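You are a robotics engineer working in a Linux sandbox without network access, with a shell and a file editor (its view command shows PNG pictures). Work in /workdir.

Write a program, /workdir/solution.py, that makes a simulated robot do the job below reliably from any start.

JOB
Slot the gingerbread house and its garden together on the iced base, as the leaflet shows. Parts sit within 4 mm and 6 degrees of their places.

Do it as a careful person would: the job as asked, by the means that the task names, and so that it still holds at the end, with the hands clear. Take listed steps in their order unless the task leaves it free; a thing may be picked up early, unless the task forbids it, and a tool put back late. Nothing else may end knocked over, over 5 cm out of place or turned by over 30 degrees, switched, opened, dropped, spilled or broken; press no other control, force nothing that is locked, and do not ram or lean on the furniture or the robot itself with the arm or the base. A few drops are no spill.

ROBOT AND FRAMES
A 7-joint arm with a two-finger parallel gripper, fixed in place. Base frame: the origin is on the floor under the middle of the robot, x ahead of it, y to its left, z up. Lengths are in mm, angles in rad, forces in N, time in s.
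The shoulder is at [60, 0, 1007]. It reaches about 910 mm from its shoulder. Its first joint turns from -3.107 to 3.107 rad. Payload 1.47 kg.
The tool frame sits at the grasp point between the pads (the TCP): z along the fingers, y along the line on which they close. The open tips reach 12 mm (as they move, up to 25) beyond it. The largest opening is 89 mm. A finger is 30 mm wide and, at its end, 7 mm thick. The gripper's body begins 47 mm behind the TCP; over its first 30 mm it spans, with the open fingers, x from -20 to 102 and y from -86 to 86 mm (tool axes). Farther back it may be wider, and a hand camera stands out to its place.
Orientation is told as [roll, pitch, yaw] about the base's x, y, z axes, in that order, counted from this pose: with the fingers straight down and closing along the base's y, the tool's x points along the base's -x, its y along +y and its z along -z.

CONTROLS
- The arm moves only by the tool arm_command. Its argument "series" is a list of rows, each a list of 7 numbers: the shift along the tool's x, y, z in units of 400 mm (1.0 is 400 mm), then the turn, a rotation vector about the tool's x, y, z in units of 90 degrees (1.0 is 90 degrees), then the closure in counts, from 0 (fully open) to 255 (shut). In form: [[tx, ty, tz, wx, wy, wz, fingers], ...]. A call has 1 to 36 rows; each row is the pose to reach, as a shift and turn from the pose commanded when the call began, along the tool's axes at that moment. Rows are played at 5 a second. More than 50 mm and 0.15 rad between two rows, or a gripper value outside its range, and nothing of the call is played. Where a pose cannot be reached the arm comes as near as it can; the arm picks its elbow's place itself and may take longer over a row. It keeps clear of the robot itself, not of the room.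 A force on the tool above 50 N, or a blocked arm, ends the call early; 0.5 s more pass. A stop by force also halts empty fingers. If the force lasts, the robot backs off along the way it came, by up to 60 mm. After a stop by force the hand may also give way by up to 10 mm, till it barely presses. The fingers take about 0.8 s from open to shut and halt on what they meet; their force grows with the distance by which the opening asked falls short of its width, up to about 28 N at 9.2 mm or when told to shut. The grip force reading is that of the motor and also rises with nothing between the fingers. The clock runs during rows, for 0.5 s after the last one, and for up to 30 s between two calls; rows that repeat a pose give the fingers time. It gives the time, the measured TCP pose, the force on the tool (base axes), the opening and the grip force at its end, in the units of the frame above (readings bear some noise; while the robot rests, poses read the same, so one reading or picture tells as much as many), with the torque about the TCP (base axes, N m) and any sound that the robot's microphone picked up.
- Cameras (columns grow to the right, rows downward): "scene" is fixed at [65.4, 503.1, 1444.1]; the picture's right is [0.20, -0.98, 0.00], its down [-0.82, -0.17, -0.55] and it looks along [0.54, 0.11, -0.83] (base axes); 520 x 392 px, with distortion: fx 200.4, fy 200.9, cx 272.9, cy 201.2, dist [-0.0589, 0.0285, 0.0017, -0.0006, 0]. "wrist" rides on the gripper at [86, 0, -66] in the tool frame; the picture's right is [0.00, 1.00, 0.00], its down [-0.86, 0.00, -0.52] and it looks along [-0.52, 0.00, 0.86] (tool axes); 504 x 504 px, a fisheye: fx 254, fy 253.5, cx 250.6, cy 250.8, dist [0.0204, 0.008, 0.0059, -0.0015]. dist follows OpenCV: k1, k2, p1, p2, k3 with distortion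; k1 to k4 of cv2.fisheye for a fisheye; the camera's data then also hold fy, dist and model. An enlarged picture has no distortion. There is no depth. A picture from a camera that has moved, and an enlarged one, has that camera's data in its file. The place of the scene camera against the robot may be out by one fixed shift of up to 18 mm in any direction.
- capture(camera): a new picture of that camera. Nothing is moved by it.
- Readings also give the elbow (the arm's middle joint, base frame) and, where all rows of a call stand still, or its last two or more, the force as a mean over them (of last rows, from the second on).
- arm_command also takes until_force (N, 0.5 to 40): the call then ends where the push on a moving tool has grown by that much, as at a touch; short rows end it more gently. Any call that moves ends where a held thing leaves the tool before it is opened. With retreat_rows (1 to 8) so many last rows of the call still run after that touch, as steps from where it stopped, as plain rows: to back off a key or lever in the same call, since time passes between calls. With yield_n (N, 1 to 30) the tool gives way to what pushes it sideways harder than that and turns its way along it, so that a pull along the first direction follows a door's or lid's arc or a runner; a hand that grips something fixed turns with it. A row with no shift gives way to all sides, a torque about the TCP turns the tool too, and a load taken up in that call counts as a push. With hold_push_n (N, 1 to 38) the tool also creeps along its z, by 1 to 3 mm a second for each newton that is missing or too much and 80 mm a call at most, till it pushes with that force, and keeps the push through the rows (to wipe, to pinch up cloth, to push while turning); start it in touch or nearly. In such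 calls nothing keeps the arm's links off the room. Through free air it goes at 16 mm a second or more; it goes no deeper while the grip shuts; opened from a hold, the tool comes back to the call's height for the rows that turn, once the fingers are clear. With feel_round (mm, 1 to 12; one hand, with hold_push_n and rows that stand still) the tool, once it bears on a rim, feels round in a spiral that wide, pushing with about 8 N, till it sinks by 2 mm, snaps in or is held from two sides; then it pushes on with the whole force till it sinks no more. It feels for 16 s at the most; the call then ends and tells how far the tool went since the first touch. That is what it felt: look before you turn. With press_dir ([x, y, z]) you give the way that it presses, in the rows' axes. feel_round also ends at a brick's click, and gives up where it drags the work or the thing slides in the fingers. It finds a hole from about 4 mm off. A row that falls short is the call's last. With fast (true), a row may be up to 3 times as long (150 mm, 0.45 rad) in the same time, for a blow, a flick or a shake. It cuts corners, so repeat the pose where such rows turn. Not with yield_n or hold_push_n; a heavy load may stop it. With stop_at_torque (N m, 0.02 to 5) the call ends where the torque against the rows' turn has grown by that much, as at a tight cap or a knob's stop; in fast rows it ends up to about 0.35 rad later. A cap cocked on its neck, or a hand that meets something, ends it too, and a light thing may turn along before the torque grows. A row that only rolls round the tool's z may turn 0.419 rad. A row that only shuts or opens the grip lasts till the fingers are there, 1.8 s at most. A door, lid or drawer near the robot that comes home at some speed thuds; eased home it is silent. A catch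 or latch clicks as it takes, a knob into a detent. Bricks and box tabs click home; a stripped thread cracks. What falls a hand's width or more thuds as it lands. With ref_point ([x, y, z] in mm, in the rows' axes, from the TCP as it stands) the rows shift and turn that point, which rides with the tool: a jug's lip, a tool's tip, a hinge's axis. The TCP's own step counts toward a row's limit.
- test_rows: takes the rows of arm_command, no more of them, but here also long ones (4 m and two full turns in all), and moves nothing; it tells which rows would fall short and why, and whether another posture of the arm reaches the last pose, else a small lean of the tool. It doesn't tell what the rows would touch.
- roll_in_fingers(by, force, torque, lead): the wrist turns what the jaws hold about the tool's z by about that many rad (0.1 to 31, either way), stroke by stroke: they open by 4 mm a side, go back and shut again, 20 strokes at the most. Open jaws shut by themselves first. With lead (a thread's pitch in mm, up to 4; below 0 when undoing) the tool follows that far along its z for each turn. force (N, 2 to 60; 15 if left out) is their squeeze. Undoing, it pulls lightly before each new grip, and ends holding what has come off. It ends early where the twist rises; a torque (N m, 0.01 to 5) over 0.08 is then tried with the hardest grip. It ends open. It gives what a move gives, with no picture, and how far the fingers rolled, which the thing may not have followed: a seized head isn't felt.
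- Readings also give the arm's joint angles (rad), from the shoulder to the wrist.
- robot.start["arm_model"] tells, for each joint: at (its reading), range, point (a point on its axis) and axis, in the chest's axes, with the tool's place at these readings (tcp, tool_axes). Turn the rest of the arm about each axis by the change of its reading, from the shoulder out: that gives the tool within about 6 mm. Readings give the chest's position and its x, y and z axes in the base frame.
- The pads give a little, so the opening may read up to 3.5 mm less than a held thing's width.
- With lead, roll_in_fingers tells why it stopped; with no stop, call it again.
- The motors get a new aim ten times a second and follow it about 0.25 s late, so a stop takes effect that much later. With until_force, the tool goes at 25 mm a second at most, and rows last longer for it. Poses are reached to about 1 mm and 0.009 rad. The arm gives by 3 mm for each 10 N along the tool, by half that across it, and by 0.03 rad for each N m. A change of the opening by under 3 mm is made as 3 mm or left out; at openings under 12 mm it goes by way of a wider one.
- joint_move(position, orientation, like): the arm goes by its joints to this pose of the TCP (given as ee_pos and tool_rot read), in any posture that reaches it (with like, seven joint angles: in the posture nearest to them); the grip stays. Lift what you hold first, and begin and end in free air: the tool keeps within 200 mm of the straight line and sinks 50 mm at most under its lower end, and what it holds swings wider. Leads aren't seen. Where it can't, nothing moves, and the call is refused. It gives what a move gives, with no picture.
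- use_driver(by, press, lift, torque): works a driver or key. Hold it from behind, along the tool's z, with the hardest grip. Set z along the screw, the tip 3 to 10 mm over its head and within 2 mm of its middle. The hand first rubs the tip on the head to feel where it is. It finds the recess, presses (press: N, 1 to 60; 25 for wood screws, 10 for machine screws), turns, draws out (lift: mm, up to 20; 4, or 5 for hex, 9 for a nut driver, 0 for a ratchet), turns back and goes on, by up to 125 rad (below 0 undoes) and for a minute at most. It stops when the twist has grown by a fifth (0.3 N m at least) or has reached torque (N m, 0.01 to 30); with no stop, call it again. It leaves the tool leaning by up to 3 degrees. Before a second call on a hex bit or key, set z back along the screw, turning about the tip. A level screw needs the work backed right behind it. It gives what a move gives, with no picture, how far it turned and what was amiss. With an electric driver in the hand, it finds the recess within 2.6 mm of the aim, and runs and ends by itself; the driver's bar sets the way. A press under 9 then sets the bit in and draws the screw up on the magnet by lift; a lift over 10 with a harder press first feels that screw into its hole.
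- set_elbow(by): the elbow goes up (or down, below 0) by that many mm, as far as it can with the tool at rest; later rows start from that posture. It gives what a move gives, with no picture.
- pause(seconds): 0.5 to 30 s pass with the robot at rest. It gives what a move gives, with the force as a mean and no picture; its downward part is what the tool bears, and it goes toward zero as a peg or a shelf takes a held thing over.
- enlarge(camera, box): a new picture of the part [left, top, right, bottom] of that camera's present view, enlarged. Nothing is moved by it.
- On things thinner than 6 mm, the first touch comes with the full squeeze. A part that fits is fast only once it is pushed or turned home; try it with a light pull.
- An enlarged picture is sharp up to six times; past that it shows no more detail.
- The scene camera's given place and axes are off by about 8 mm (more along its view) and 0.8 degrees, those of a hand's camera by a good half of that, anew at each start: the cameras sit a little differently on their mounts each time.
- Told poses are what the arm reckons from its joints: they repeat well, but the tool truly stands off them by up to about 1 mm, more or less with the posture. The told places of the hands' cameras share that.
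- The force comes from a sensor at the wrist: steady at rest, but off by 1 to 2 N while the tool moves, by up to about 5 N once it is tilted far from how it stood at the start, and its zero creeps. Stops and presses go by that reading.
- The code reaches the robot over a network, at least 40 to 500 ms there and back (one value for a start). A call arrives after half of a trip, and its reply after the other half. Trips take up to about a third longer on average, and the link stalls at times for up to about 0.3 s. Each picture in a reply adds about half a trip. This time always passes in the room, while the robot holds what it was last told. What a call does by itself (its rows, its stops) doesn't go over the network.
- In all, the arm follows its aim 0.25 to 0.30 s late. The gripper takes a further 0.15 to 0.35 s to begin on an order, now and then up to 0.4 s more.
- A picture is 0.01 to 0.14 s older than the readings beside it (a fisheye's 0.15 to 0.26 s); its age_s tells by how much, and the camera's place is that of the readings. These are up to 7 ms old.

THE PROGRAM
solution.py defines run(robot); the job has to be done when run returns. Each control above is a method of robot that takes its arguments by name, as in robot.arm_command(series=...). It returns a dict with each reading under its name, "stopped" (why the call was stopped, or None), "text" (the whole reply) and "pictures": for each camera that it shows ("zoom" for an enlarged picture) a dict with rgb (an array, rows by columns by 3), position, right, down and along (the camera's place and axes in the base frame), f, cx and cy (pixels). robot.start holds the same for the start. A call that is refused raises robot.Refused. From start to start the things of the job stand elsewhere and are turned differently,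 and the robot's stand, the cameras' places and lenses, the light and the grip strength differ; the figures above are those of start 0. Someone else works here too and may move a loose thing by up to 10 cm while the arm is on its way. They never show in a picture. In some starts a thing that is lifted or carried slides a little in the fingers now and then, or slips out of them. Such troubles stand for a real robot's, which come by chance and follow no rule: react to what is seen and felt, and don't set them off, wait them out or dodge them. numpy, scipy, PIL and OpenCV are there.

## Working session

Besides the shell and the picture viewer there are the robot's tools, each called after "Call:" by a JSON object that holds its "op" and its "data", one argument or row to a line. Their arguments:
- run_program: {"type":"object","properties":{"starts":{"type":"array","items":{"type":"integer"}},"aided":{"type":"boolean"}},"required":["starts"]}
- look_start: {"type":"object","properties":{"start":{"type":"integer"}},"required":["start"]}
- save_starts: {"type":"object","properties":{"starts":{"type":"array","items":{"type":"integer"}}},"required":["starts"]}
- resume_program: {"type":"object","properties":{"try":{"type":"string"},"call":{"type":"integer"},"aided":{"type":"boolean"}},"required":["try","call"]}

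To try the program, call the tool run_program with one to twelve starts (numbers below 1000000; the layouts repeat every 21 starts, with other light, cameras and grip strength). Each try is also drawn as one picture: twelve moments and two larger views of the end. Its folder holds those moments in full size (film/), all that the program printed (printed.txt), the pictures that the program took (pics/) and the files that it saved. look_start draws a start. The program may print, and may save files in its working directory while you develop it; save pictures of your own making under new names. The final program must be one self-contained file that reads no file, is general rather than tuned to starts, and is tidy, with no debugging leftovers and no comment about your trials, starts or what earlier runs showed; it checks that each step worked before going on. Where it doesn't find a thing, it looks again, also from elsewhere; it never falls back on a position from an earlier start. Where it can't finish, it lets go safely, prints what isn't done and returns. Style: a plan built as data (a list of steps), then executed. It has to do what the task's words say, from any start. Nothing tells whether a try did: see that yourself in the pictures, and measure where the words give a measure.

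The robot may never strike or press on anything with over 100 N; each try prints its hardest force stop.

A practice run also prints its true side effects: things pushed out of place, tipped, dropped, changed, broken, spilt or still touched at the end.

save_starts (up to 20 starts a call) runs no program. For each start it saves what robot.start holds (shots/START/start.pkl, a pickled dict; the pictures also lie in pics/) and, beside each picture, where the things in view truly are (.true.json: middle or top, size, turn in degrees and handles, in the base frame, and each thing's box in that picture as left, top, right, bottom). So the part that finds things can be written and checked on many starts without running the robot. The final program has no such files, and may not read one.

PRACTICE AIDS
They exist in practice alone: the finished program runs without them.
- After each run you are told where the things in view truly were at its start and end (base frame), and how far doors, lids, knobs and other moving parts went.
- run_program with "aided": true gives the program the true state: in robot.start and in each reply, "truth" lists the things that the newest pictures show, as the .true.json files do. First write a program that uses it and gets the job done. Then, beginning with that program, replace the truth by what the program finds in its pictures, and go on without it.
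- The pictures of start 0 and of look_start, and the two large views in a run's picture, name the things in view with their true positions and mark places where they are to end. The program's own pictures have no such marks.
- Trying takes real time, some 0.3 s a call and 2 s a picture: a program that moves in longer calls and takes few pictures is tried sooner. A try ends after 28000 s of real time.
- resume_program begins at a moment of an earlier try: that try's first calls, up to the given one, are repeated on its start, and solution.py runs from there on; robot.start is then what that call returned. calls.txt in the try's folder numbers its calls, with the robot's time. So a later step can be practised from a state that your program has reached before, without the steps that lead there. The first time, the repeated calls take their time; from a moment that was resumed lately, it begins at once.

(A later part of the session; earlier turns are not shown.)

```bash
cd /workdir && wc -l src/*.py dev/*.py && cat build.sh && cat src/00_head.py src/10_solids.py src/20_shapes.py
```

```text
   115 src/00_head.py
   180 src/10_solids.py
   107 src/20_shapes.py
   120 src/30_views.py
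   148 src/40_fit.py
   193 src/45_search.py
   215 src/50_arm.py
   165 src/60_plan.py
   209 src/65_grips.py
   452 src/70_scene.py
   127 src/75_insert.py
   185 src/80_build.py
    55 dev/S.py
     2 dev/_state.py
    55 dev/ba0.py
     2 dev/ed.py
   157 dev/hooks.py
    51 dev/kin.py
     9 dev/lay.py
    77 dev/lib0.py
    15 dev/mkresume.py
    12 dev/t1.py
    24 dev/t10.py
    14 dev/t11.py
    16 dev/t12.py
    13 dev/t13.py
    21 dev/t14.py
    17 dev/t15.py
    20 dev/t2.py
    31 dev/t3.py
    30 dev/t4.py
    17 dev/t5.py
    25 dev/t6.py
     9 dev/t7.py
    16 dev/t8.py
    16 dev/t9.py
    30 dev/util.py
    31 dev/x1.py
    22 dev/x10.py
    35 dev/x11.py
    40 dev/x12.py
    29 dev/x13.py
    29 dev/x14.py
    20 dev/x2.py
    24 dev/x3.py
     7 dev/x4.py
    21 dev/x5.py
    15 dev/x6.py
    24 dev/x7.py
    22 dev/x8.py
    26 dev/x9.py
    25 dev/xh.py
  3320 total
#!/bin/bash
# build.sh [extra files appended]
cat /workdir/src/[0-9]*.py "$@" > /workdir/solution.py
"""Builds the gingerbread house and its garden on the iced base, in the leaflet's order.

Every thing is known by its shape. It is found by its colours, and its pose is then measured by
fitting its outline to the pictures. Lengths are in mm, angles in rad, poses are 4 x 4 matrices.
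"""

from collections import namedtuple
from contextlib import suppress
from functools import lru_cache
from itertools import product

import cv2
import numpy as np
from scipy.ndimage import (gaussian_filter, gaussian_filter1d, grey_closing, grey_opening, maximum_filter,
                           minimum_filter, uniform_filter, uniform_filter1d)
from scipy.spatial.transform import Rotation
from scipy.special import expit

X, Y, Z = np.eye(3)
DEG = np.pi / 180


# ---------------------------------------------------------------------------------------------
# Poses
# ---------------------------------------------------------------------------------------------

def unit(v):
    v = np.asarray(v, float)
    return v / (np.linalg.norm(v, axis=-1, keepdims=True) + 1e-12)


def pose(rotation=np.eye(3), position=(0, 0, 0)):
    T = np.eye(4)
    T[:3, :3], T[:3, 3] = rotation, position
    return T


def shift(x=0.0, y=0.0, z=0.0):
    return pose(position=(x, y, z))


def turn(axis, angle):
    return pose(Rotation.from_rotvec(np.multiply(axis, angle)).as_matrix())


def spot(x, y, z=0.0, yaw=0.0):
    return shift(x, y, z) @ turn(Z, yaw)


def inverse(T):
    return pose(T[:3, :3].T, -T[:3, :3].T @ T[:3, 3])


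def twist(step):
    """The pose given by a shift and a rotation vector."""
    return pose(Rotation.from_rotvec(step[3:]).as_matrix(), step[:3])


def between(A, B):
    """The shift and the rotation vector from A to B, in A's axes."""
    T = inverse(A) @ B
    return np.r_[T[:3, 3], Rotation.from_matrix(T[:3, :3]).as_rotvec()]


def apart(A, B):
    """The distance and the angle between two poses."""
    step = between(A, B)
    return np.linalg.norm(step[:3]), np.linalg.norm(step[3:])


def carry(T, points):
    return np.asarray(points, float) @ T[:3, :3].T + T[:3, 3]


def bearing(v):
    return np.arctan2(v[1], v[0])


def wrap(angle):
    return (angle + np.pi) % (2 * np.pi) - np.pi


def ramp(value, low, high):
    return np.clip((value - low) / (high - low), 0, 1)


class Frame:
    """A pose that rides on another one."""

    def __init__(self, local, parent=None):
        self.local, self.parent = local, parent

    @property
    def pose(self):
        return self.local if self.parent is None else self.parent.pose @ self.local

    @property
    def position(self):
        return self.pose[:3, 3]

    def put(self, T, parent=None):
        self.local, self.parent = (T if parent is None else inverse(parent.pose) @ T), parent

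    def rides_on(self, frame):
        return self is frame or (self.parent is not None and self.parent.rides_on(frame))


class Body(Frame):
    """A thing of known shape."""

    def __init__(self, name, shape, local, parent=None):
        super().__init__(local, parent)
        self.name, self.shape = name, shape


# ---------------------------------------------------------------------------------------------
# Solids
# ---------------------------------------------------------------------------------------------

Edges = namedtuple("Edges", "points tangents left right colours")


class Region:
    """The signed distance to a flat outline with holes."""

    def __init__(self, outline, holes=()):
        outline = np.array(outline, float)
        self.cell = max(0.2, np.ptp(outline, axis=0).max() / 700)
        self.low, self.high = outline.min(0) - 20, outline.max(0) + 20
        mask = np.zeros(np.ceil((self.high - self.low) / self.cell).astype(int)[::-1] + 1, np.uint8)
        for fill, loop in [(1, outline)] + [(0, hole) for hole in holes]:
            corners = np.round((np.array(loop) - self.low) / self.cell * 16).astype(np.int32)
            cv2.fillPoly(mask, [corners], fill, shift=4)
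        outside, inside = (cv2.distanceTransform(m, cv2.DIST_L2, 0) for m in (1 - mask, mask))
        self.field = (outside - inside) * self.cell

    def distance(self, u, v):
        near_u, near_v = np.clip(u, self.low[0], self.high[0]), np.clip(v, self.low[1], self.high[1])
        column = ((near_u - self.low[0]) / self.cell + 0.5).astype(int)
        row = ((near_v - self.low[1]) / self.cell + 0.5).astype(int)
        return self.field[row, column] + np.hypot(u - near_u, v - near_v)


def loft_edges(rings, colours, spacing, caps=None):
    """Points along the edges of the skin over a stack of rings, with the normals on both sides."""
    onward = np.roll(rings, -1, 1)
    faces = unit(np.cross(onward[:-1] - rings[1:], onward[1:] - rings[:-1]))
    if caps is None:
        caps = unit([-np.cross(rings[0], onward[0]).sum(0), np.cross(rings[-1], onward[-1]).sum(0)])
    bands = np.concatenate([np.broadcast_to(caps[0], faces[:1].shape), faces,
                            np.broadcast_to(caps[1], faces[:1].shape)])
    colours = np.broadcast_to(colours, len(rings))[:, None].repeat(rings.shape[1], 1)
    around, along = (rings, onward, bands[:-1], bands[1:]), (rings[:-1], rings[1:], np.roll(faces, 1, 1), faces)
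    start, end, left, right = (np.r_[a.reshape(-1, 3), b.reshape(-1, 3)] for a, b in zip(around, along))
    colours = np.r_[colours.ravel(), colours[:-1].ravel()]
    counts = np.ceil(np.linalg.norm(end - start, axis=1) / spacing).astype(int)
    edge = np.repeat(np.arange(len(counts)), counts)
    share = (np.arange(len(edge)) - (np.cumsum(counts) - counts)[edge] + 0.5) / counts[edge]
    points = start[edge] + share[:, None] * (end - start)[edge]
    return Edges(points, unit(end - start)[edge], left[edge], right[edge], colours[edge])


def joined(edge_sets):
    return Edges(*(np.concatenate(field) for field in zip(*edge_sets)))


def counterclockwise(loop):
    loop = np.array(loop, float)
    onward = np.roll(loop, -1, 0)
    return loop if (loop[:, 0] * onward[:, 1] - loop[:, 1] * onward[:, 0]).sum() > 0 else loop[::-1]


class Solid:
    """A piece of a shape: its edges, and the signed distance to it."""

    def __init__(self, colour, edges, field, frame, low, high):
        self.colour, self.field, self.frame, self.back = colour, field, frame, inverse(frame)
        self.low, self.high = np.array(low, float), np.array(high, float)
        self.corners = carry(frame, list(product(*zip(low, high))))
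        self.edges = Edges(carry(frame, edges.points), *(v @ frame[:3, :3].T for v in edges[1:4]), edges.colours)

    def distance(self, points, cap):
        points = carry(self.back, points)
        near = ((points > self.low - cap) & (points < self.high + cap)).all(-1)
        distance = np.full(near.shape, float(cap))
        distance[near] = np.minimum(self.field(points[near]), cap)
        return distance

    def hit(self, origin, rays, margin):
        """How far each ray goes till it comes within the margin of the solid."""
        origin, rays = carry(self.back, origin), rays @ self.frame[:3, :3] + 1e-9
        a, b = (self.low - margin - origin) / rays, (self.high + margin - origin) / rays
        enter, leave = np.maximum(np.minimum(a, b).max(1), 0), np.maximum(a, b).min(1)
        depth, through = np.full(len(rays), np.inf), np.flatnonzero(leave > enter)
        if len(through):
            steps = np.linspace(enter[through], leave[through], 40, axis=1)
            inside = self.field(origin + steps[..., None] * rays[through, None]) < margin
            depth[through] = np.where(inside, steps, np.inf).min(1)
        return depth


def prism(colour, outline, bottom, top, holes=(), frame=np.eye(4), spacing=1.5, rims_only=False):
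    """An outline drawn out along z. With rims_only it is known by the rims of its top face alone."""
    region = Region(outline, holes)

    def field(p):
        across, along = region.distance(p[..., 0], p[..., 1]), np.maximum(bottom - p[..., 2], p[..., 2] - top)
        return np.hypot(np.maximum(across, 0), np.maximum(along, 0)) + np.minimum(np.maximum(across, along), 0)

    loops = [counterclockwise(outline)] + [counterclockwise(hole)[::-1] for hole in holes]
    rings = [np.array([np.c_[loop, np.full(len(loop), z)] for z in (bottom, top)]) for loop in loops]
    edges = joined(loft_edges(ring, colour, spacing, (-Z, Z)) for ring in rings)
    if rims_only:
        edges = Edges(*(column[edges.right[:, 2] > 0.9] for column in edges))
        edges = edges._replace(left=0.01 * edges.left - Z)
    return Solid(colour, edges, field, frame, [*loops[0].min(0), bottom], [*loops[0].max(0), top])


def lathe(colour, profile, frame=np.eye(4), sides=24, spacing=2.0):
    """The solid swept by a profile of (radius, height), listed from the bottom up."""
    region = Region(mirrored(profile))
    rings = np.array([np.c_[circle(r, count=sides), np.full(sides, z)] for r, z in profile])
    return Solid(colour, loft_edges(rings, colour, spacing),
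                 lambda p: region.distance(np.hypot(p[..., 0], p[..., 1]), p[..., 2]),
                 frame, rings.min((0, 1)), rings.max((0, 1)))


def circle(radius, x=0.0, y=0.0, count=24, first=0.0, last=None):
    angles = np.linspace(0, 2 * np.pi, count, endpoint=False) if last is None else np.linspace(first, last, count)
    return np.c_[x + radius * np.cos(angles), y + radius * np.sin(angles)]


def rectangle(length, width, x=0.0, y=0.0, corner=0.0):
    return np.concatenate([
        circle(corner, x + sx * (length / 2 - corner), y + sy * (width / 2 - corner),
               5 if corner else 1, k * np.pi / 2, (k + 1) * np.pi / 2)
        for k, (sx, sy) in enumerate([(1, 1), (-1, 1), (-1, -1), (1, -1)])])


def mirrored(half):
    """The whole outline from its right half, listed from the bottom up."""
    half = np.array(half, float)
    return np.r_[half, half[half[:, 0] > 0][::-1] * (-1, 1)]


class Shape:
    """A union of solids. The more gloss, the more its edges count even where their colour is off."""

    def __init__(self, *solids, gloss=0.0):
        self.solids, self.gloss = solids, gloss
        self.low = np.min([solid.corners.min(0) for solid in solids], 0)
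        self.high = np.max([solid.corners.max(0) for solid in solids], 0)
        self.centre, self.radius = (self.low + self.high) / 2, np.linalg.norm(self.high - self.low) / 2
        edges = joined(solid.edges for solid in solids)
        on_skin = np.abs(self.distance(edges.points)) < 0.7
        self.edges = Edges(*(field[on_skin] for field in edges))
        _, sparse = np.unique(np.round(self.edges.points / 3), axis=0, return_index=True)
        self.points = self.edges.points[sparse]

    def distance(self, points, cap=3.0):
        """The signed distance of the points, told up to the cap."""
        near = ((points > self.low - cap) & (points < self.high + cap)).all(-1)
        distance = np.full(near.shape, float(cap))
        if near.any():
            distance[near] = np.min([solid.distance(points[near], cap) for solid in self.solids], 0)
        return distance


def carry_many(poses, points):
    return points @ poses[:, :3, :3].transpose(0, 2, 1) + poses[:, None, :3, 3]


def stood(shape, T):
    """The pose of a shape, turned as T, with its middle over the origin and its lowest point at z = 0."""
    points = carry(T, shape.edges.points)
    return shift(*-carry(T, shape.centre)[:2], -points[:, 2].min()) @ T


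def clearance(shape, poses, bodies, cap):
    """The least distance from the bodies of a shape at each of the poses, told up to the cap."""
    poses = np.reshape(poses, (-1, 4, 4))
    least = np.full(len(poses), float(cap))
    for body in bodies:
        there = inverse(body.pose) @ poses
        back = np.linalg.inv(there)
        near = least > -1
        for one, other, placed in ((shape, body.shape, there), (body.shape, shape, back)):
            corners = carry_many(placed, np.array(list(product(*zip(one.low, one.high)))))
            near &= ((corners.min(1) < other.high + cap) & (corners.max(1) > other.low - cap)).all(1)
        for one, other, placed in ((shape, body.shape, there), (body.shape, shape, back)):
            if near.any():
                least[near] = np.minimum(least[near], other.distance(carry_many(placed[near], one.points), cap).min(1))
    return least


# ---------------------------------------------------------------------------------------------
# The kit, and the hand
# ---------------------------------------------------------------------------------------------

BROWN, CHOCOLATE, DARK_GREEN, LIGHT_GREEN, RED, WHITE, MINT, ORANGE, INK, PLAIN = range(10)
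BLACK = CHOCOLATE

THICK = 6.0
PLAY = 1.2
BOARD = 20.0
DEPTH = 9.0
STOCK_DEPTH = 11.0
SLOPE = 40 * DEG
UPRIGHT = turn(X, np.pi / 2)
SIDEWAYS = pose(np.c_[Y, Z, X])


def plate(colour, half):
    """A flat part that stands on the origin, along x."""
    return Shape(prism(colour, mirrored(half), -THICK / 2, THICK / 2, frame=UPRIGHT))


def slot(length, x, y):
    return rectangle(length + 1.6, THICK + PLAY, x, y)


def slot_across(length, x, y):
    return rectangle(THICK + PLAY, length + 1.6, x, y)


def iced_base():
    holes = [slot(30, 0, -12), circle(12.25, -112, 70), slot(120, 0, 0), slot(120, 0, 80)]
    for side in (-1, 1):
        holes += [slot_across(112, 45 * side, 40), slot(70, 78 * side, -94), circle(4.5, 34 * side, -58),
                  slot(30, 102 * side, -35), slot_across(30, 102 * side, -35)]
    return Shape(prism(WHITE, rectangle(268, 218, corner=15), -DEPTH, 0, holes, spacing=2, rims_only=True),
                 prism(PLAIN, rectangle(280, 230), -BOARD - 1, -DEPTH, spacing=5),
                 *(prism(BROWN, circle(8, 0, -32 - 21 * k), -0.5, 0.3) for k in range(4)))


def candy_cane():
    shaft = [(3.7, z) for z in np.linspace(0, 53, 14)]
    solids = [lathe(PLAIN, shaft[::13], sides=16)]
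    solids += [lathe(RED, shaft[k:k + 2], sides=16, spacing=1.1) for k in range(1, 13, 2)]
    crook = np.r_[circle(9, 9, 53, 8, np.pi, 0), [(18, 49)]]
    for colour, start, end in zip([RED, WHITE] * 4, crook, crook[1:]):
        frame = shift(start[0], 0, start[1]) @ turn(Y, np.arctan2(*(end - start)))
        solids.append(lathe(colour, [(4, 0), (4, np.linalg.norm(end - start))], frame, 16, 1.1))
    return Shape(*solids)


def sugar_snowman():
    return Shape(
        lathe(WHITE, [(11.5, 0), (11.5, 10), (14, 12.5), (15, 16.5), (14.2, 21.5), (12, 26), (9.5, 29)]),
        lathe(RED, [(10.2, 29), (10.8, 30.5), (10.2, 32)]),
        lathe(WHITE, [(9, 32), (10.6, 35), (11, 38), (10.4, 41.5), (8.5, 45)]),
        lathe(CHOCOLATE, [(11.7, 45), (11.7, 47)]),
        lathe(CHOCOLATE, [(7, 47), (7, 57)]),
        lathe(ORANGE, [(1.3, 10), (1.3, 15)], shift(z=38) @ UPRIGHT, 12, 0.7), gloss=0.7)


TREE = [(15, 0), (15, 12), (27, 12), (16.7, 31), (22.7, 31), (12.3, 49), (17.4, 49)]
WALL = plate(BROWN, [(56, 0), (56, 62), (45, 62), (43.6, 59), (43.6, 31), (36.4, 31), (36.4, 59), (35, 62)])
GABLE = plate(BROWN, [(40, 0), (41.4, 3), (41.4, 32), (48.6, 32), (48.6, 3), (50, 0), (60, 0), (60, 58), (40.2, 74.6),
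                      (45.3, 80.6), (46, 83.9), (38.3, 90.3), (35, 89.2), (30.2, 83), (0, 108.3)])
DOOR = plate(CHOCOLATE, np.r_[[(15, 0)], circle(15, 0, 34, 5, 0, np.pi / 2).round(6)])
FENCE = plate(BROWN, [(35, 0), (35, 29.6), (28, 36.4), (21, 29.5), (14, 36.4), (7, 29.5), (0, 36.4)])
DARK_TREE = plate(DARK_GREEN, TREE + [(6.7, 66), (5, 66), (3.6, 63), (3.6, 33)])
LIGHT_TREE = plate(LIGHT_GREEN, [(3.6, 34.6), (3.6, 3), (5, 0)] + TREE + [(0, 76)])
ROOF = Shape(prism(BROWN, rectangle(90, 124), 0, THICK, [rectangle(16, 8.4, 0, y) for y in (-40, 40)]),
             lathe(RED, [(9, 6), (9, 16), (7.5, 20.5), (4.5, 23), (0.5, 24)]))
CHIMNEY = Shape(prism(BROWN, mirrored([(0, 11.5), (14.8, 0), (14.8, 38)]), -13, 13, frame=UPRIGHT),
                prism(WHITE, rectangle(31.4, 27.2, corner=1.5), 38, 40))
CANE = candy_cane()
SNOWMAN = sugar_snowman()
BASE = iced_base()
RACK = Shape(prism(WHITE, rectangle(272, 300, 0, -115, 12), -BOARD, 0, spacing=3, rims_only=True))
TRAY = Shape(prism(MINT, rectangle(271, 300, 0, -68, 12), -BOARD, 0, spacing=3, rims_only=True))
LEANING = turn(X, 60 * DEG)
LEAFLET = Shape(prism(PLAIN, rectangle(430, 305, 0, 150), -4, 4, frame=LEANING, spacing=4),
                prism(PLAIN, rectangle(430, 150, 0, 75), 0, 3, spacing=8))
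TABLE = Shape(prism(PLAIN, rectangle(3000, 3000), -40, 0, spacing=3000))


def fingertip(opening):
    return np.interp(opening, [22, 47, 70, 89], [25, 23.5, 19, 12])


@lru_cache(maxsize=None)
def hand(opening):
    """The gripper, the hand camera and the wrist, in the tool frame."""
    pad, tip = opening / 2, fingertip(opening)
    knuckle = np.interp(opening, [0, 22, 47, 89], [53, 62, 73, 86])
    solids = [prism(BLACK, mirrored([(22, -45), (26, -52), (38, -110), (38, -165)]), -54, 54, frame=UPRIGHT, spacing=3),
              prism(BLACK, rectangle(24, 30, -47), -125, -82, spacing=3),
              lathe(BLACK, [(46, -300), (46, -165)], spacing=6)]
    for side in (-1, 1):
        links = [(pad + 1, tip - 40), (pad + 16, tip - 38), (pad + 22, tip - 44), (knuckle - 6, tip - 62),
                 (knuckle, tip - 68), (knuckle, tip - 80), (pad + 1, tip - 80)]
        solids += [prism(BLACK, rectangle(30, 7, 0, side * (pad + 3.5)), tip - 40, tip, spacing=3),
                   prism(BLACK, rectangle(20, 7, 0, side * (pad + 10.5)), tip - 45, tip - 8, spacing=3),
                   prism(BLACK, np.multiply(links, (side, 1)), -18, 18, frame=SIDEWAYS, spacing=3)]
    camera = prism(BLACK, [(30, -135), (30, -100), (74, -66), (100, -62), (111, -75), (111, -110)], -18, 18,
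                   frame=UPRIGHT, spacing=3)
    return Shape(*solids), Shape(*solids, camera)
```

```bash
cd /workdir && cat src/60_plan.py src/65_grips.py
```

```text
# ---------------------------------------------------------------------------------------------
# The plan
# ---------------------------------------------------------------------------------------------

# A pinch: the point between the pads, the line on which they close, the width, and what it costs.
# One that skims takes a part that lies flat, with the pads' corners just over the ground.
Pinch = namedtuple("Pinch", "point axis width cost skims", defaults=(0, False))
Step = namedtuple("Step", "kind label place entry board stock")

AS_IS = (np.eye(4),)
EITHER_WAY = (np.eye(4), turn(Z, np.pi))
ON_A_FACE = (UPRIGHT, UPRIGHT.T)
ON_AN_END = (turn(Y, np.pi / 2), turn(Y, -np.pi / 2))
FIRMLY = 8.0


class Kind:
    """What is alike in the parts of one kind.

    rests: how it may be turned where it lies on level ground
    stances: how it may be turned where it is stood in a spare slot, to be gripped anew
    squeeze: how far past its width the fingers are told to close, for gingerbread dents
    window: by how much it may miss its place, along its x and y, and still go in
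    slack, wobble: how far it can shift, and turn about its axes, where it stands in stock
    sway: by how many degrees it may be tilted when it hasn't gone in right
    """

    def __init__(self, shape, symmetries, pinches, rests=ON_A_FACE, stances=(), squeeze=4.6, window=(0.8, 0.5),
                 slack=2, wobble=(4, 0.05, 2), sway=4):
        self.shape, self.symmetries, self.pinches = shape, symmetries, pinches
        self.rests, self.stances, self.squeeze, self.window = rests, stances, squeeze, window
        self.play, self.misfit = freedom((slack, slack, 0.05), wobble), freedom(2, (sway, sway, 4))


class Place(Frame):
    """Where a part is set, along z. The stance is its pose there.

    entry: how far over the place it first meets what takes it, or 0 where it is just set down
    """

    def __init__(self, T, board, entry, window=(2, 2), stance=np.eye(4)):
        self.put(T, board)
        self.entry, self.window, self.stance = entry, np.array(window), stance

    def goal(self, offset=(0, 0), level=0.0):
        return self.pose @ shift(*offset, level) @ self.stance


class Part(Body):
    """A part of the kit, with the step that puts it in its place."""

    def __init__(self, step, local, parent=None):
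        super().__init__(step.label, step.kind.shape, local, parent)
        self.kind, self.step = step.kind, step

    @property
    def middle(self):
        return carry(self.pose, self.shape.centre)

    def error(self, base):
        """How far the part's middle is from its place, and by what angle it is turned from it."""
        middle = shift(*self.shape.centre)
        return min((apart(base.pose @ self.step.place @ T @ middle, self.pose @ middle) for T in self.kind.symmetries),
                   key=lambda error: error[1])


class Hold(Frame):
    """Where a part is pinched: y across the pads, and z towards what is up at the part's goal."""

    def __init__(self, tool, part, transfer, origin):
        up = unit((transfer.place.goal() @ transfer.grip)[2, :3] * (1, 0, 1))
        tip = fingertip(transfer.width)
        pads = np.array(list(product(range(-15, 16), [transfer.width / 2], tip - np.arange(20))))
        gaps = part.shape.distance(carry(transfer.grip, pads), 20)
        super().__init__(pose(np.c_[np.cross(Y, up), Y, up], pads[gaps < gaps.min() + 1].mean(0) * (1, 0, 1)), tool)
        self.first, self.width, self.origin, self.place = self.local, transfer.width, origin, transfer.place
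        self.flat = transfer.width < THICK + 3 and abs(transfer.grip[1, 1]) > 0.9
        part.local, part.parent = inverse(transfer.grip @ self.local), self

    def play(self, slid):
        """How far the part may be off in the fingers. The pads keep a flat one parallel."""
        aside = 0.15 if self.flat else 2
        return freedom((1.5, 0.4, 4 if slid else 0.02), (aside, 2 if slid or not self.flat else 0.02, aside))

    def likeliest(self):
        return self.first @ twist(between(self.first, self.local) * ((1, 0, 1, 0, 1, 0) if self.flat else 1))


def by_faces(shape, width=THICK, pitch=5):
    """Pinches across the faces of a flat part."""
    points = np.array(list(product(np.arange(-60, 61, pitch), [0], np.arange(2, 108, 3))), float)
    return [Pinch(point, Y, width) for point in points[shape.distance(points, 9) < 8]]


def by_edges(width, xs, zs, degrees=0, cost=3):
    """Pinches across the edges of a flat part, on a line that slopes down to its +x by that angle."""
    return [Pinch(np.array([x, 0.0, z]), turn(Y, degrees * DEG)[:3, 0], width, cost, True) for x, z in product(xs, zs)]


def round_about(heights, width, angles=range(0, 180, 15), cost=0):
    """Pinches across the z axis of a round part."""
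    return [Pinch(Z * z, turn(Z, angle * DEG)[:3, 0], width, cost) for z in heights for angle in angles]


TREE_TIPS = by_edges(54, [0], [12]) + by_edges(45.4, [0], [31]) + by_edges(34.8, [0], [49])
GABLE_TABS = by_edges(13, [39.1], [83.4], 40) + by_edges(13, [-39.1], [83.4], -40)

WALLS = Kind(WALL, EITHER_WAY, by_faces(WALL) + by_edges(62, (-50, -25, 0, 25, 50), [31], 90), stances=ON_AN_END)
DOORS = Kind(DOOR, EITHER_WAY, by_faces(DOOR) + by_edges(30, [0], (15, 25, 31)), stances=AS_IS, squeeze=FIRMLY)
GABLES = Kind(GABLE, EITHER_WAY, by_faces(GABLE) + GABLE_TABS)
SNOWMEN = Kind(SNOWMAN, AS_IS, round_about([38], 22.6, range(-30, 31, 15)) + round_about([16.5], 30),
               AS_IS + (turn(X, 98 * DEG),), squeeze=FIRMLY, window=(0.65, 0.65), wobble=0.3)
ROOFS = Kind(ROOF, EITHER_WAY, round_about([13], 18, [0]) + round_about([13], 18, range(15, 180, 15), 3), AS_IS,
             squeeze=2.4, window=(2, 0.8), wobble=(0.05, 0.05, 4))
CHIMNEYS = Kind(CHIMNEY, EITHER_WAY, round_about([30], 31.2, [0]) + round_about([30], 27.2, [90]),
                AS_IS + ON_A_FACE + ON_AN_END + (turn(X, np.pi),), squeeze=3, window=(2, 2), wobble=(0.05, 0.05, 4), sway=0.3)
DARK_TREES = Kind(DARK_TREE, EITHER_WAY, by_faces(DARK_TREE) + TREE_TIPS, stances=AS_IS)
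LIGHT_TREES = Kind(LIGHT_TREE, EITHER_WAY, by_faces(LIGHT_TREE) + TREE_TIPS, stances=AS_IS)
CANES = Kind(CANE, AS_IS, by_faces(CANE, 8) + by_edges(8, [0], (25, 33)) + by_edges(26, [9], [52]), squeeze=FIRMLY,
             window=(0.45, 0.45), slack=0.5, wobble=(1.5, 0.5, 10))
FENCES = Kind(FENCE, EITHER_WAY, by_faces(FENCE) + by_edges(70, [0], (15, 26)) + by_edges(36.4, (-28, 0, 28), [18.2], 90),
              stances=ON_AN_END)


def in_slot(x, y, degrees=0):
    return spot(x, y, -DEPTH, degrees * DEG)


def in_stock(x, y):
    return shift(x, y, -STOCK_DEPTH)


def in_hole(x, y):
    return shift(x, y, -STOCK_DEPTH - 1) @ turn(Y, 2 * DEG)


def on_slope(side):
    return shift(35.8 * side, 40, 69.8) @ turn(Y, SLOPE * side)


# The leaflet's steps. Places are in the base's frame, the entry is how far over its place a part
# first meets what takes it, and the stock is where the kit holds the part.
PLAN = [
    Step(WALLS, "left side wall", in_slot(-45, 40, 90), DEPTH, "rack", in_stock(66, -60)),
    Step(WALLS, "right side wall", in_slot(45, 40, 90), DEPTH, "rack", in_stock(-66, -60)),
    Step(DOORS, "door", in_slot(0, -12), DEPTH, "rack", in_stock(0, -235)),
    Step(GABLES, "back gable", in_slot(0, 80), 62, "rack", in_stock(66, 0)),
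    Step(GABLES, "front gable", in_slot(0, 0), 62, "rack", in_stock(-66, 0)),
    Step(SNOWMEN, "snowman", in_slot(-112, 70), DEPTH, None, None),
    Step(ROOFS, "left roof panel", on_slope(-1), 11, "tray", shift(-64)),
    Step(ROOFS, "right roof panel", on_slope(1), 11, "tray", shift(64)),
    Step(CHIMNEYS, "chimney", shift(0, 40, 96.9), 0, "tray", shift(0, -177)),
    Step(DARK_TREES, "left dark tree half", in_slot(-102, -35), DEPTH, "rack", in_stock(-34, -120)),
    Step(DARK_TREES, "right dark tree half", in_slot(102, -35), DEPTH, "rack", in_stock(-100, -120)),
    Step(LIGHT_TREES, "left light tree half", in_slot(-102, -35, 90), 66, "rack", in_stock(34, -120)),
    Step(LIGHT_TREES, "right light tree half", in_slot(102, -35, 90), 66, "rack", in_stock(100, -120)),
    Step(CANES, "left candy cane", in_slot(-34, -58, 180), DEPTH, "tray", in_hole(-95.7, -113)),
    Step(CANES, "right candy cane", in_slot(34, -58), DEPTH, "tray", in_hole(-35.7, -113)),
    Step(FENCES, "left fence", in_slot(-78, -94), DEPTH, "rack", in_stock(66, -180)),
    Step(FENCES, "right fence", in_slot(78, -94), DEPTH, "rack", in_stock(-66, -180)),
]

SPARE_SLOTS = [step.place for step in PLAN if step.kind is FENCES]


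# ---------------------------------------------------------------------------------------------
# Choosing a grip
# ---------------------------------------------------------------------------------------------

# A transfer: the tool's pose on the part, the part's width there, and the place to which it is to go.
Transfer = namedtuple("Transfer", "grip width place cost")

STANDOFF = 45.0
PAD = 15.0


def gap_for(width):
    """The opening with which the fingers pass a part of that width."""
    return int(min(89, width + 10))


def grip_costs(shape, poses, pinch):
    """How poorly the pads hold a shape from each of the tool's poses: infinite where they can't."""
    cell, width = 1.5 if pinch.skims else 3, pinch.width
    pads = np.array(list(product(np.arange(cell / 2 - PAD, PAD, cell), (-0.5, 0.5), -np.arange(cell / 3, 38, cell))))
    points = pads * (1, width, 1) + Z * fingertip(width)
    touched = carry_many(poses, points)
    gaps = shape.distance(touched)
    touch = (gaps < 1.0) * (1 if pinch.skims else ramp(-pads[:, 2], -1, 12))
    area = cell ** 2 * np.minimum(touch[:, pads[:, 1] < 0].sum(1), touch[:, pads[:, 1] > 0].sum(1))
    share = touch / (touch.sum(1, keepdims=True) + 1e-9)
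    lever = np.abs((share * touched[..., 0]).sum(1) - shape.points[:, 0].mean())
    part = carry_many(np.linalg.inv(poses), shape.points[::8])
    unfit = (hand(gap_for(width))[1].distance(part).min(1) < 1) | (gaps.min(1) < -0.6) | (area < 4 * cell)
    return (2 * np.log(900 / np.clip(area, 1, 900)) + lever / 20 + np.abs(share @ points[:, 0]) / 15
            + 1.5 * ramp(-part[..., 0].mean(1), 0, 15) + np.where(unfit, np.inf, 0))


def approaches(shape, pinch):
    """The tool's poses, in the part's frame, that make the pinch."""
    point, axis, width = pinch[:3]
    if pinch.skims:
        frames = [pose(np.c_[np.cross(side * axis, down), side * axis, down], point + (shape.high[1] - 0.5 + more) * down)
                  for side in (1, -1) for down in (Y, -Y) for more in (0, 5)]
        leans = [shift(x) @ turn(Y, angle * DEG) @ shift(np.sign(angle) * PAD)
                 for angle in range(-65, 66, 5) if abs(angle) > 10 for x in (-2, 0, 2)]
        moves = leans + [shift(x) for x in (-10.5, -5, 0, 5, 10.5)]
    else:
        across = unit(np.cross(axis, -Z if abs(axis[2]) < 0.9 else X))
        frames = [pose(np.c_[side * across, side * axis, np.cross(across, axis)], point) for side in (1, -1)]
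        bites = [(0, 12)] if width < 10 else list(product((-10, -5, 0, 5, 10), (2, 5, 8, 12, 16, 20)))
        moves = [turn(Y, angle * DEG) @ shift(-offset, 0, bite) for angle in range(0, 360, 10) for offset, bite in bites]
    return (np.array(frames)[:, None] @ np.array(moves) @ shift(z=-fingertip(width))).reshape(-1, 4, 4)


@lru_cache(maxsize=None)
def grips_of(kind):
    """Every way to hold a part: the tool's poses in the part's frame, the widths and the costs."""
    found = []
    for pinch in kind.pinches:
        poses = approaches(kind.shape, pinch)
        costs = pinch.cost + grip_costs(kind.shape, poses, pinch)
        found.append([column[costs < np.inf] for column in (poses, np.full(len(poses), float(pinch.width)), costs)])
    return [np.concatenate(column) for column in zip(*found)]


def lean_of(poses):
    return np.arccos(np.clip(-poses[..., 2, 2], -1, 1))


def leaning(poses):
    """What it costs to lean the hand so."""
    return np.where(lean_of(poses) < 66 * DEG, (lean_of(poses) / (32 * DEG)) ** 2, np.inf)


def crowding(room):
    """What it costs to pass things with so little room."""
    return np.where(room < 1.5, np.inf, 3 * ramp(-room, -6, -1.5) ** 2)


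def stubbing(poses, width, bodies, least):
    """Infinite where a fingertip would have less than that room as it closes on that width."""
    corners = np.array(list(product((-PAD, 0, PAD), (-1, 1), (0, -10))))
    tips = carry_many(poses, np.concatenate([corners * (1, opening / 2 + 4, 1) + Z * fingertip(opening)
                                             for opening in (width, gap_for(width))]))
    middle, stubbed = tips.mean((0, 1)), np.zeros(len(poses), bool)
    for body in bodies:
        if body.shape.distance(carry(inverse(body.pose), [middle]), 200)[0] < 200:
            stubbed |= body.shape.distance(carry(inverse(body.pose), tips), 2).min(1) < least
    return np.where(stubbed, np.inf, 0)


def choose_transfer(kinematics, part, places, scenery):
    """The best grip that takes the part from where it is to one of the places, or None.

    At a part that lies loose the fingertips may all but touch the ground.
    """
    grips, widths, own_costs = grips_of(part.kind)
    others, alone = [body for body in scenery if body is not part], [Body("", part.shape, np.eye(4))]
    best = Transfer(None, None, None, np.inf)
    for place, width in product(places, np.unique(widths)):
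        fingers = hand(gap_for(width))[1]
        ends, loose = (part.pose, place.goal()), (part.parent is None, place.parent is None)
        raised = (shift(z=25) @ part.pose, place.goal(level=place.entry + 10))
        eased = [shift(z=3 * lies) @ T for T, lies in zip(ends, loose)]
        quick = [lambda g: sum(leaning(T @ g) for T in ends),
                 lambda g: sum(np.maximum(kinematics.strain(T @ g), kinematics.strain(U @ g))
                               for T, U in zip(ends, raised))]
        quick += [lambda g, T=T, lies=lies: stubbing(T @ g, width, others, 0 if lies else 1.5)
                  for T, lies in zip(ends, loose)]
        thorough = [lambda g: crowding(3 * clearance(fingers, g, alone, 2))]
        thorough += [lambda g, T=T: crowding(clearance(fingers, T @ g, others, 6)) for T in eased]
        thorough += [lambda g, T=T: kinematics.postures(T @ g)[1] - kinematics.strain(T @ g) for T in ends]
        thorough += [lambda g, T=T, back=back: crowding(2 * clearance(fingers, T @ g @ shift(z=-back), others, 3))
                     for T in ends for back in (STANDOFF / 2, STANDOFF)]
        costs = own_costs.copy()

        def sift(rest, checks):
            for check in checks:
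                if len(rest):
                    costs[rest] += check(grips[rest])
                    rest = rest[costs[rest] < best.cost]
            return rest[np.argsort(costs[rest])]

        hopeful = sift(np.flatnonzero((widths == width) & (costs < best.cost)), quick)[:1500]
        for batch in np.array_split(hopeful, len(hopeful) // 25 + 1):
            for k in sift(batch[costs[batch] < best.cost], thorough)[:1]:
                best = Transfer(grips[k], width, place, costs[k])
    return best if best.cost < np.inf else None


class Planner:
    """Chooses where a part goes next: to its place or, where no grip suits both ends, somewhere on the way."""

    DETOUR = 5.0

    def __init__(self, scene):
        self.scene, self.base, self.kinematics = scene, scene.base, scene.mover.kinematics

    def best(self, part, places):
        others = [body for body in self.scene.bodies if body is not part]
        return choose_transfer(self.kinematics, part, places, others)

    def is_free(self, part, place):
        others = [other for other in self.scene.parts if other is not part and other in self.scene.bodies]
        return clearance(part.shape, place.goal(), others, 4)[0] > 3

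    def own_places(self, part, turns):
        step = part.step
        return [Place(self.base.pose @ step.place @ T, self.base, step.entry, part.kind.window) for T in turns]

    def spare_places(self, part):
        """Where the part can stand to be gripped anew: in a spare slot, or turned round in its own hole."""
        if part.kind in (SNOWMEN, CANES):
            places = self.own_places(part, [turn(Z, angle * DEG) for angle in range(30, 360, 30)])
        else:
            places = [Place(self.base.pose @ slot @ T, self.base, DEPTH, (4, 0.5), stood(part.shape, stance))
                      for slot, T, stance in product(SPARE_SLOTS, EITHER_WAY, part.kind.stances)]
        return [place for place in places if self.is_free(part, place)]

    def onward(self, part):
        """The best transfer to the part's place or to a spare one."""
        direct = self.best(part, self.own_places(part, part.kind.symmetries))
        if part.parent is None and not (direct and direct.cost < self.DETOUR):
            spare = self.best(part, self.spare_places(part))
            if spare and not (direct and direct.cost < spare.cost + self.DETOUR):
                return spare
        return direct

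    def clearings(self, part):
        """Points on the boards with room for the part, the roomiest first."""
        others = [body for body in self.scene.bodies if body is not part and isinstance(body, Part)]
        points = np.concatenate([carry(board.pose, [
            (x, y, 0) for x, y in product(*np.linspace(board.shape.low + 40, board.shape.high - 40, 9).T[:2])])
            for board in self.scene.boards.values()])
        room = np.min([body.shape.distance(carry(inverse(body.pose), points + 5 * Z), 20)
                       + ramp(np.linalg.norm(points - body.middle, axis=1) - body.shape.radius, 0, 100) * 100
                       for body in others], 0)
        score = room - 0.1 * np.linalg.norm(points - part.middle, axis=1) - 0.3 * np.abs(
            np.linalg.norm(points[:, :2] - self.kinematics.points[1, :2], axis=1) - 480)
        chosen = []
        for point in points[np.argsort(-score)]:
            if all(np.linalg.norm(point - other) > 70 for other in chosen):
                chosen.append(point)
        return chosen[:6]

    def aside(self, part):
        """A transfer that lays the part down somewhere clear, so that it can go on from there."""
        fallback = None
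        for point, rest in product(self.clearings(part), part.kind.rests):
            inward = bearing(-self.kinematics.outward(point))
            top = rest[:3, 0 if part.kind is WALLS else 2]
            for angle in (0, 30, -30, 60, -60, 90, -90, 180):
                place = Place(spot(*point, inward - bearing(top) + angle * DEG), None, 0, stance=stood(part.shape, rest))
                transfer = self.is_free(part, place) and self.best(part, [place])
                if transfer and self.would_go_on(part, place):
                    return transfer
                fallback = fallback or transfer
        return fallback

    def would_go_on(self, part, place):
        before = part.local, part.parent
        part.put(place.goal())
        transfer = self.onward(part)
        part.local, part.parent = before
        return transfer is not None

    def next_transfer(self, part):
        transfer = self.onward(part) or self.aside(part)
        if not transfer:
            raise Trouble(f"no grip suits the {part.name}")
        return transfer
```

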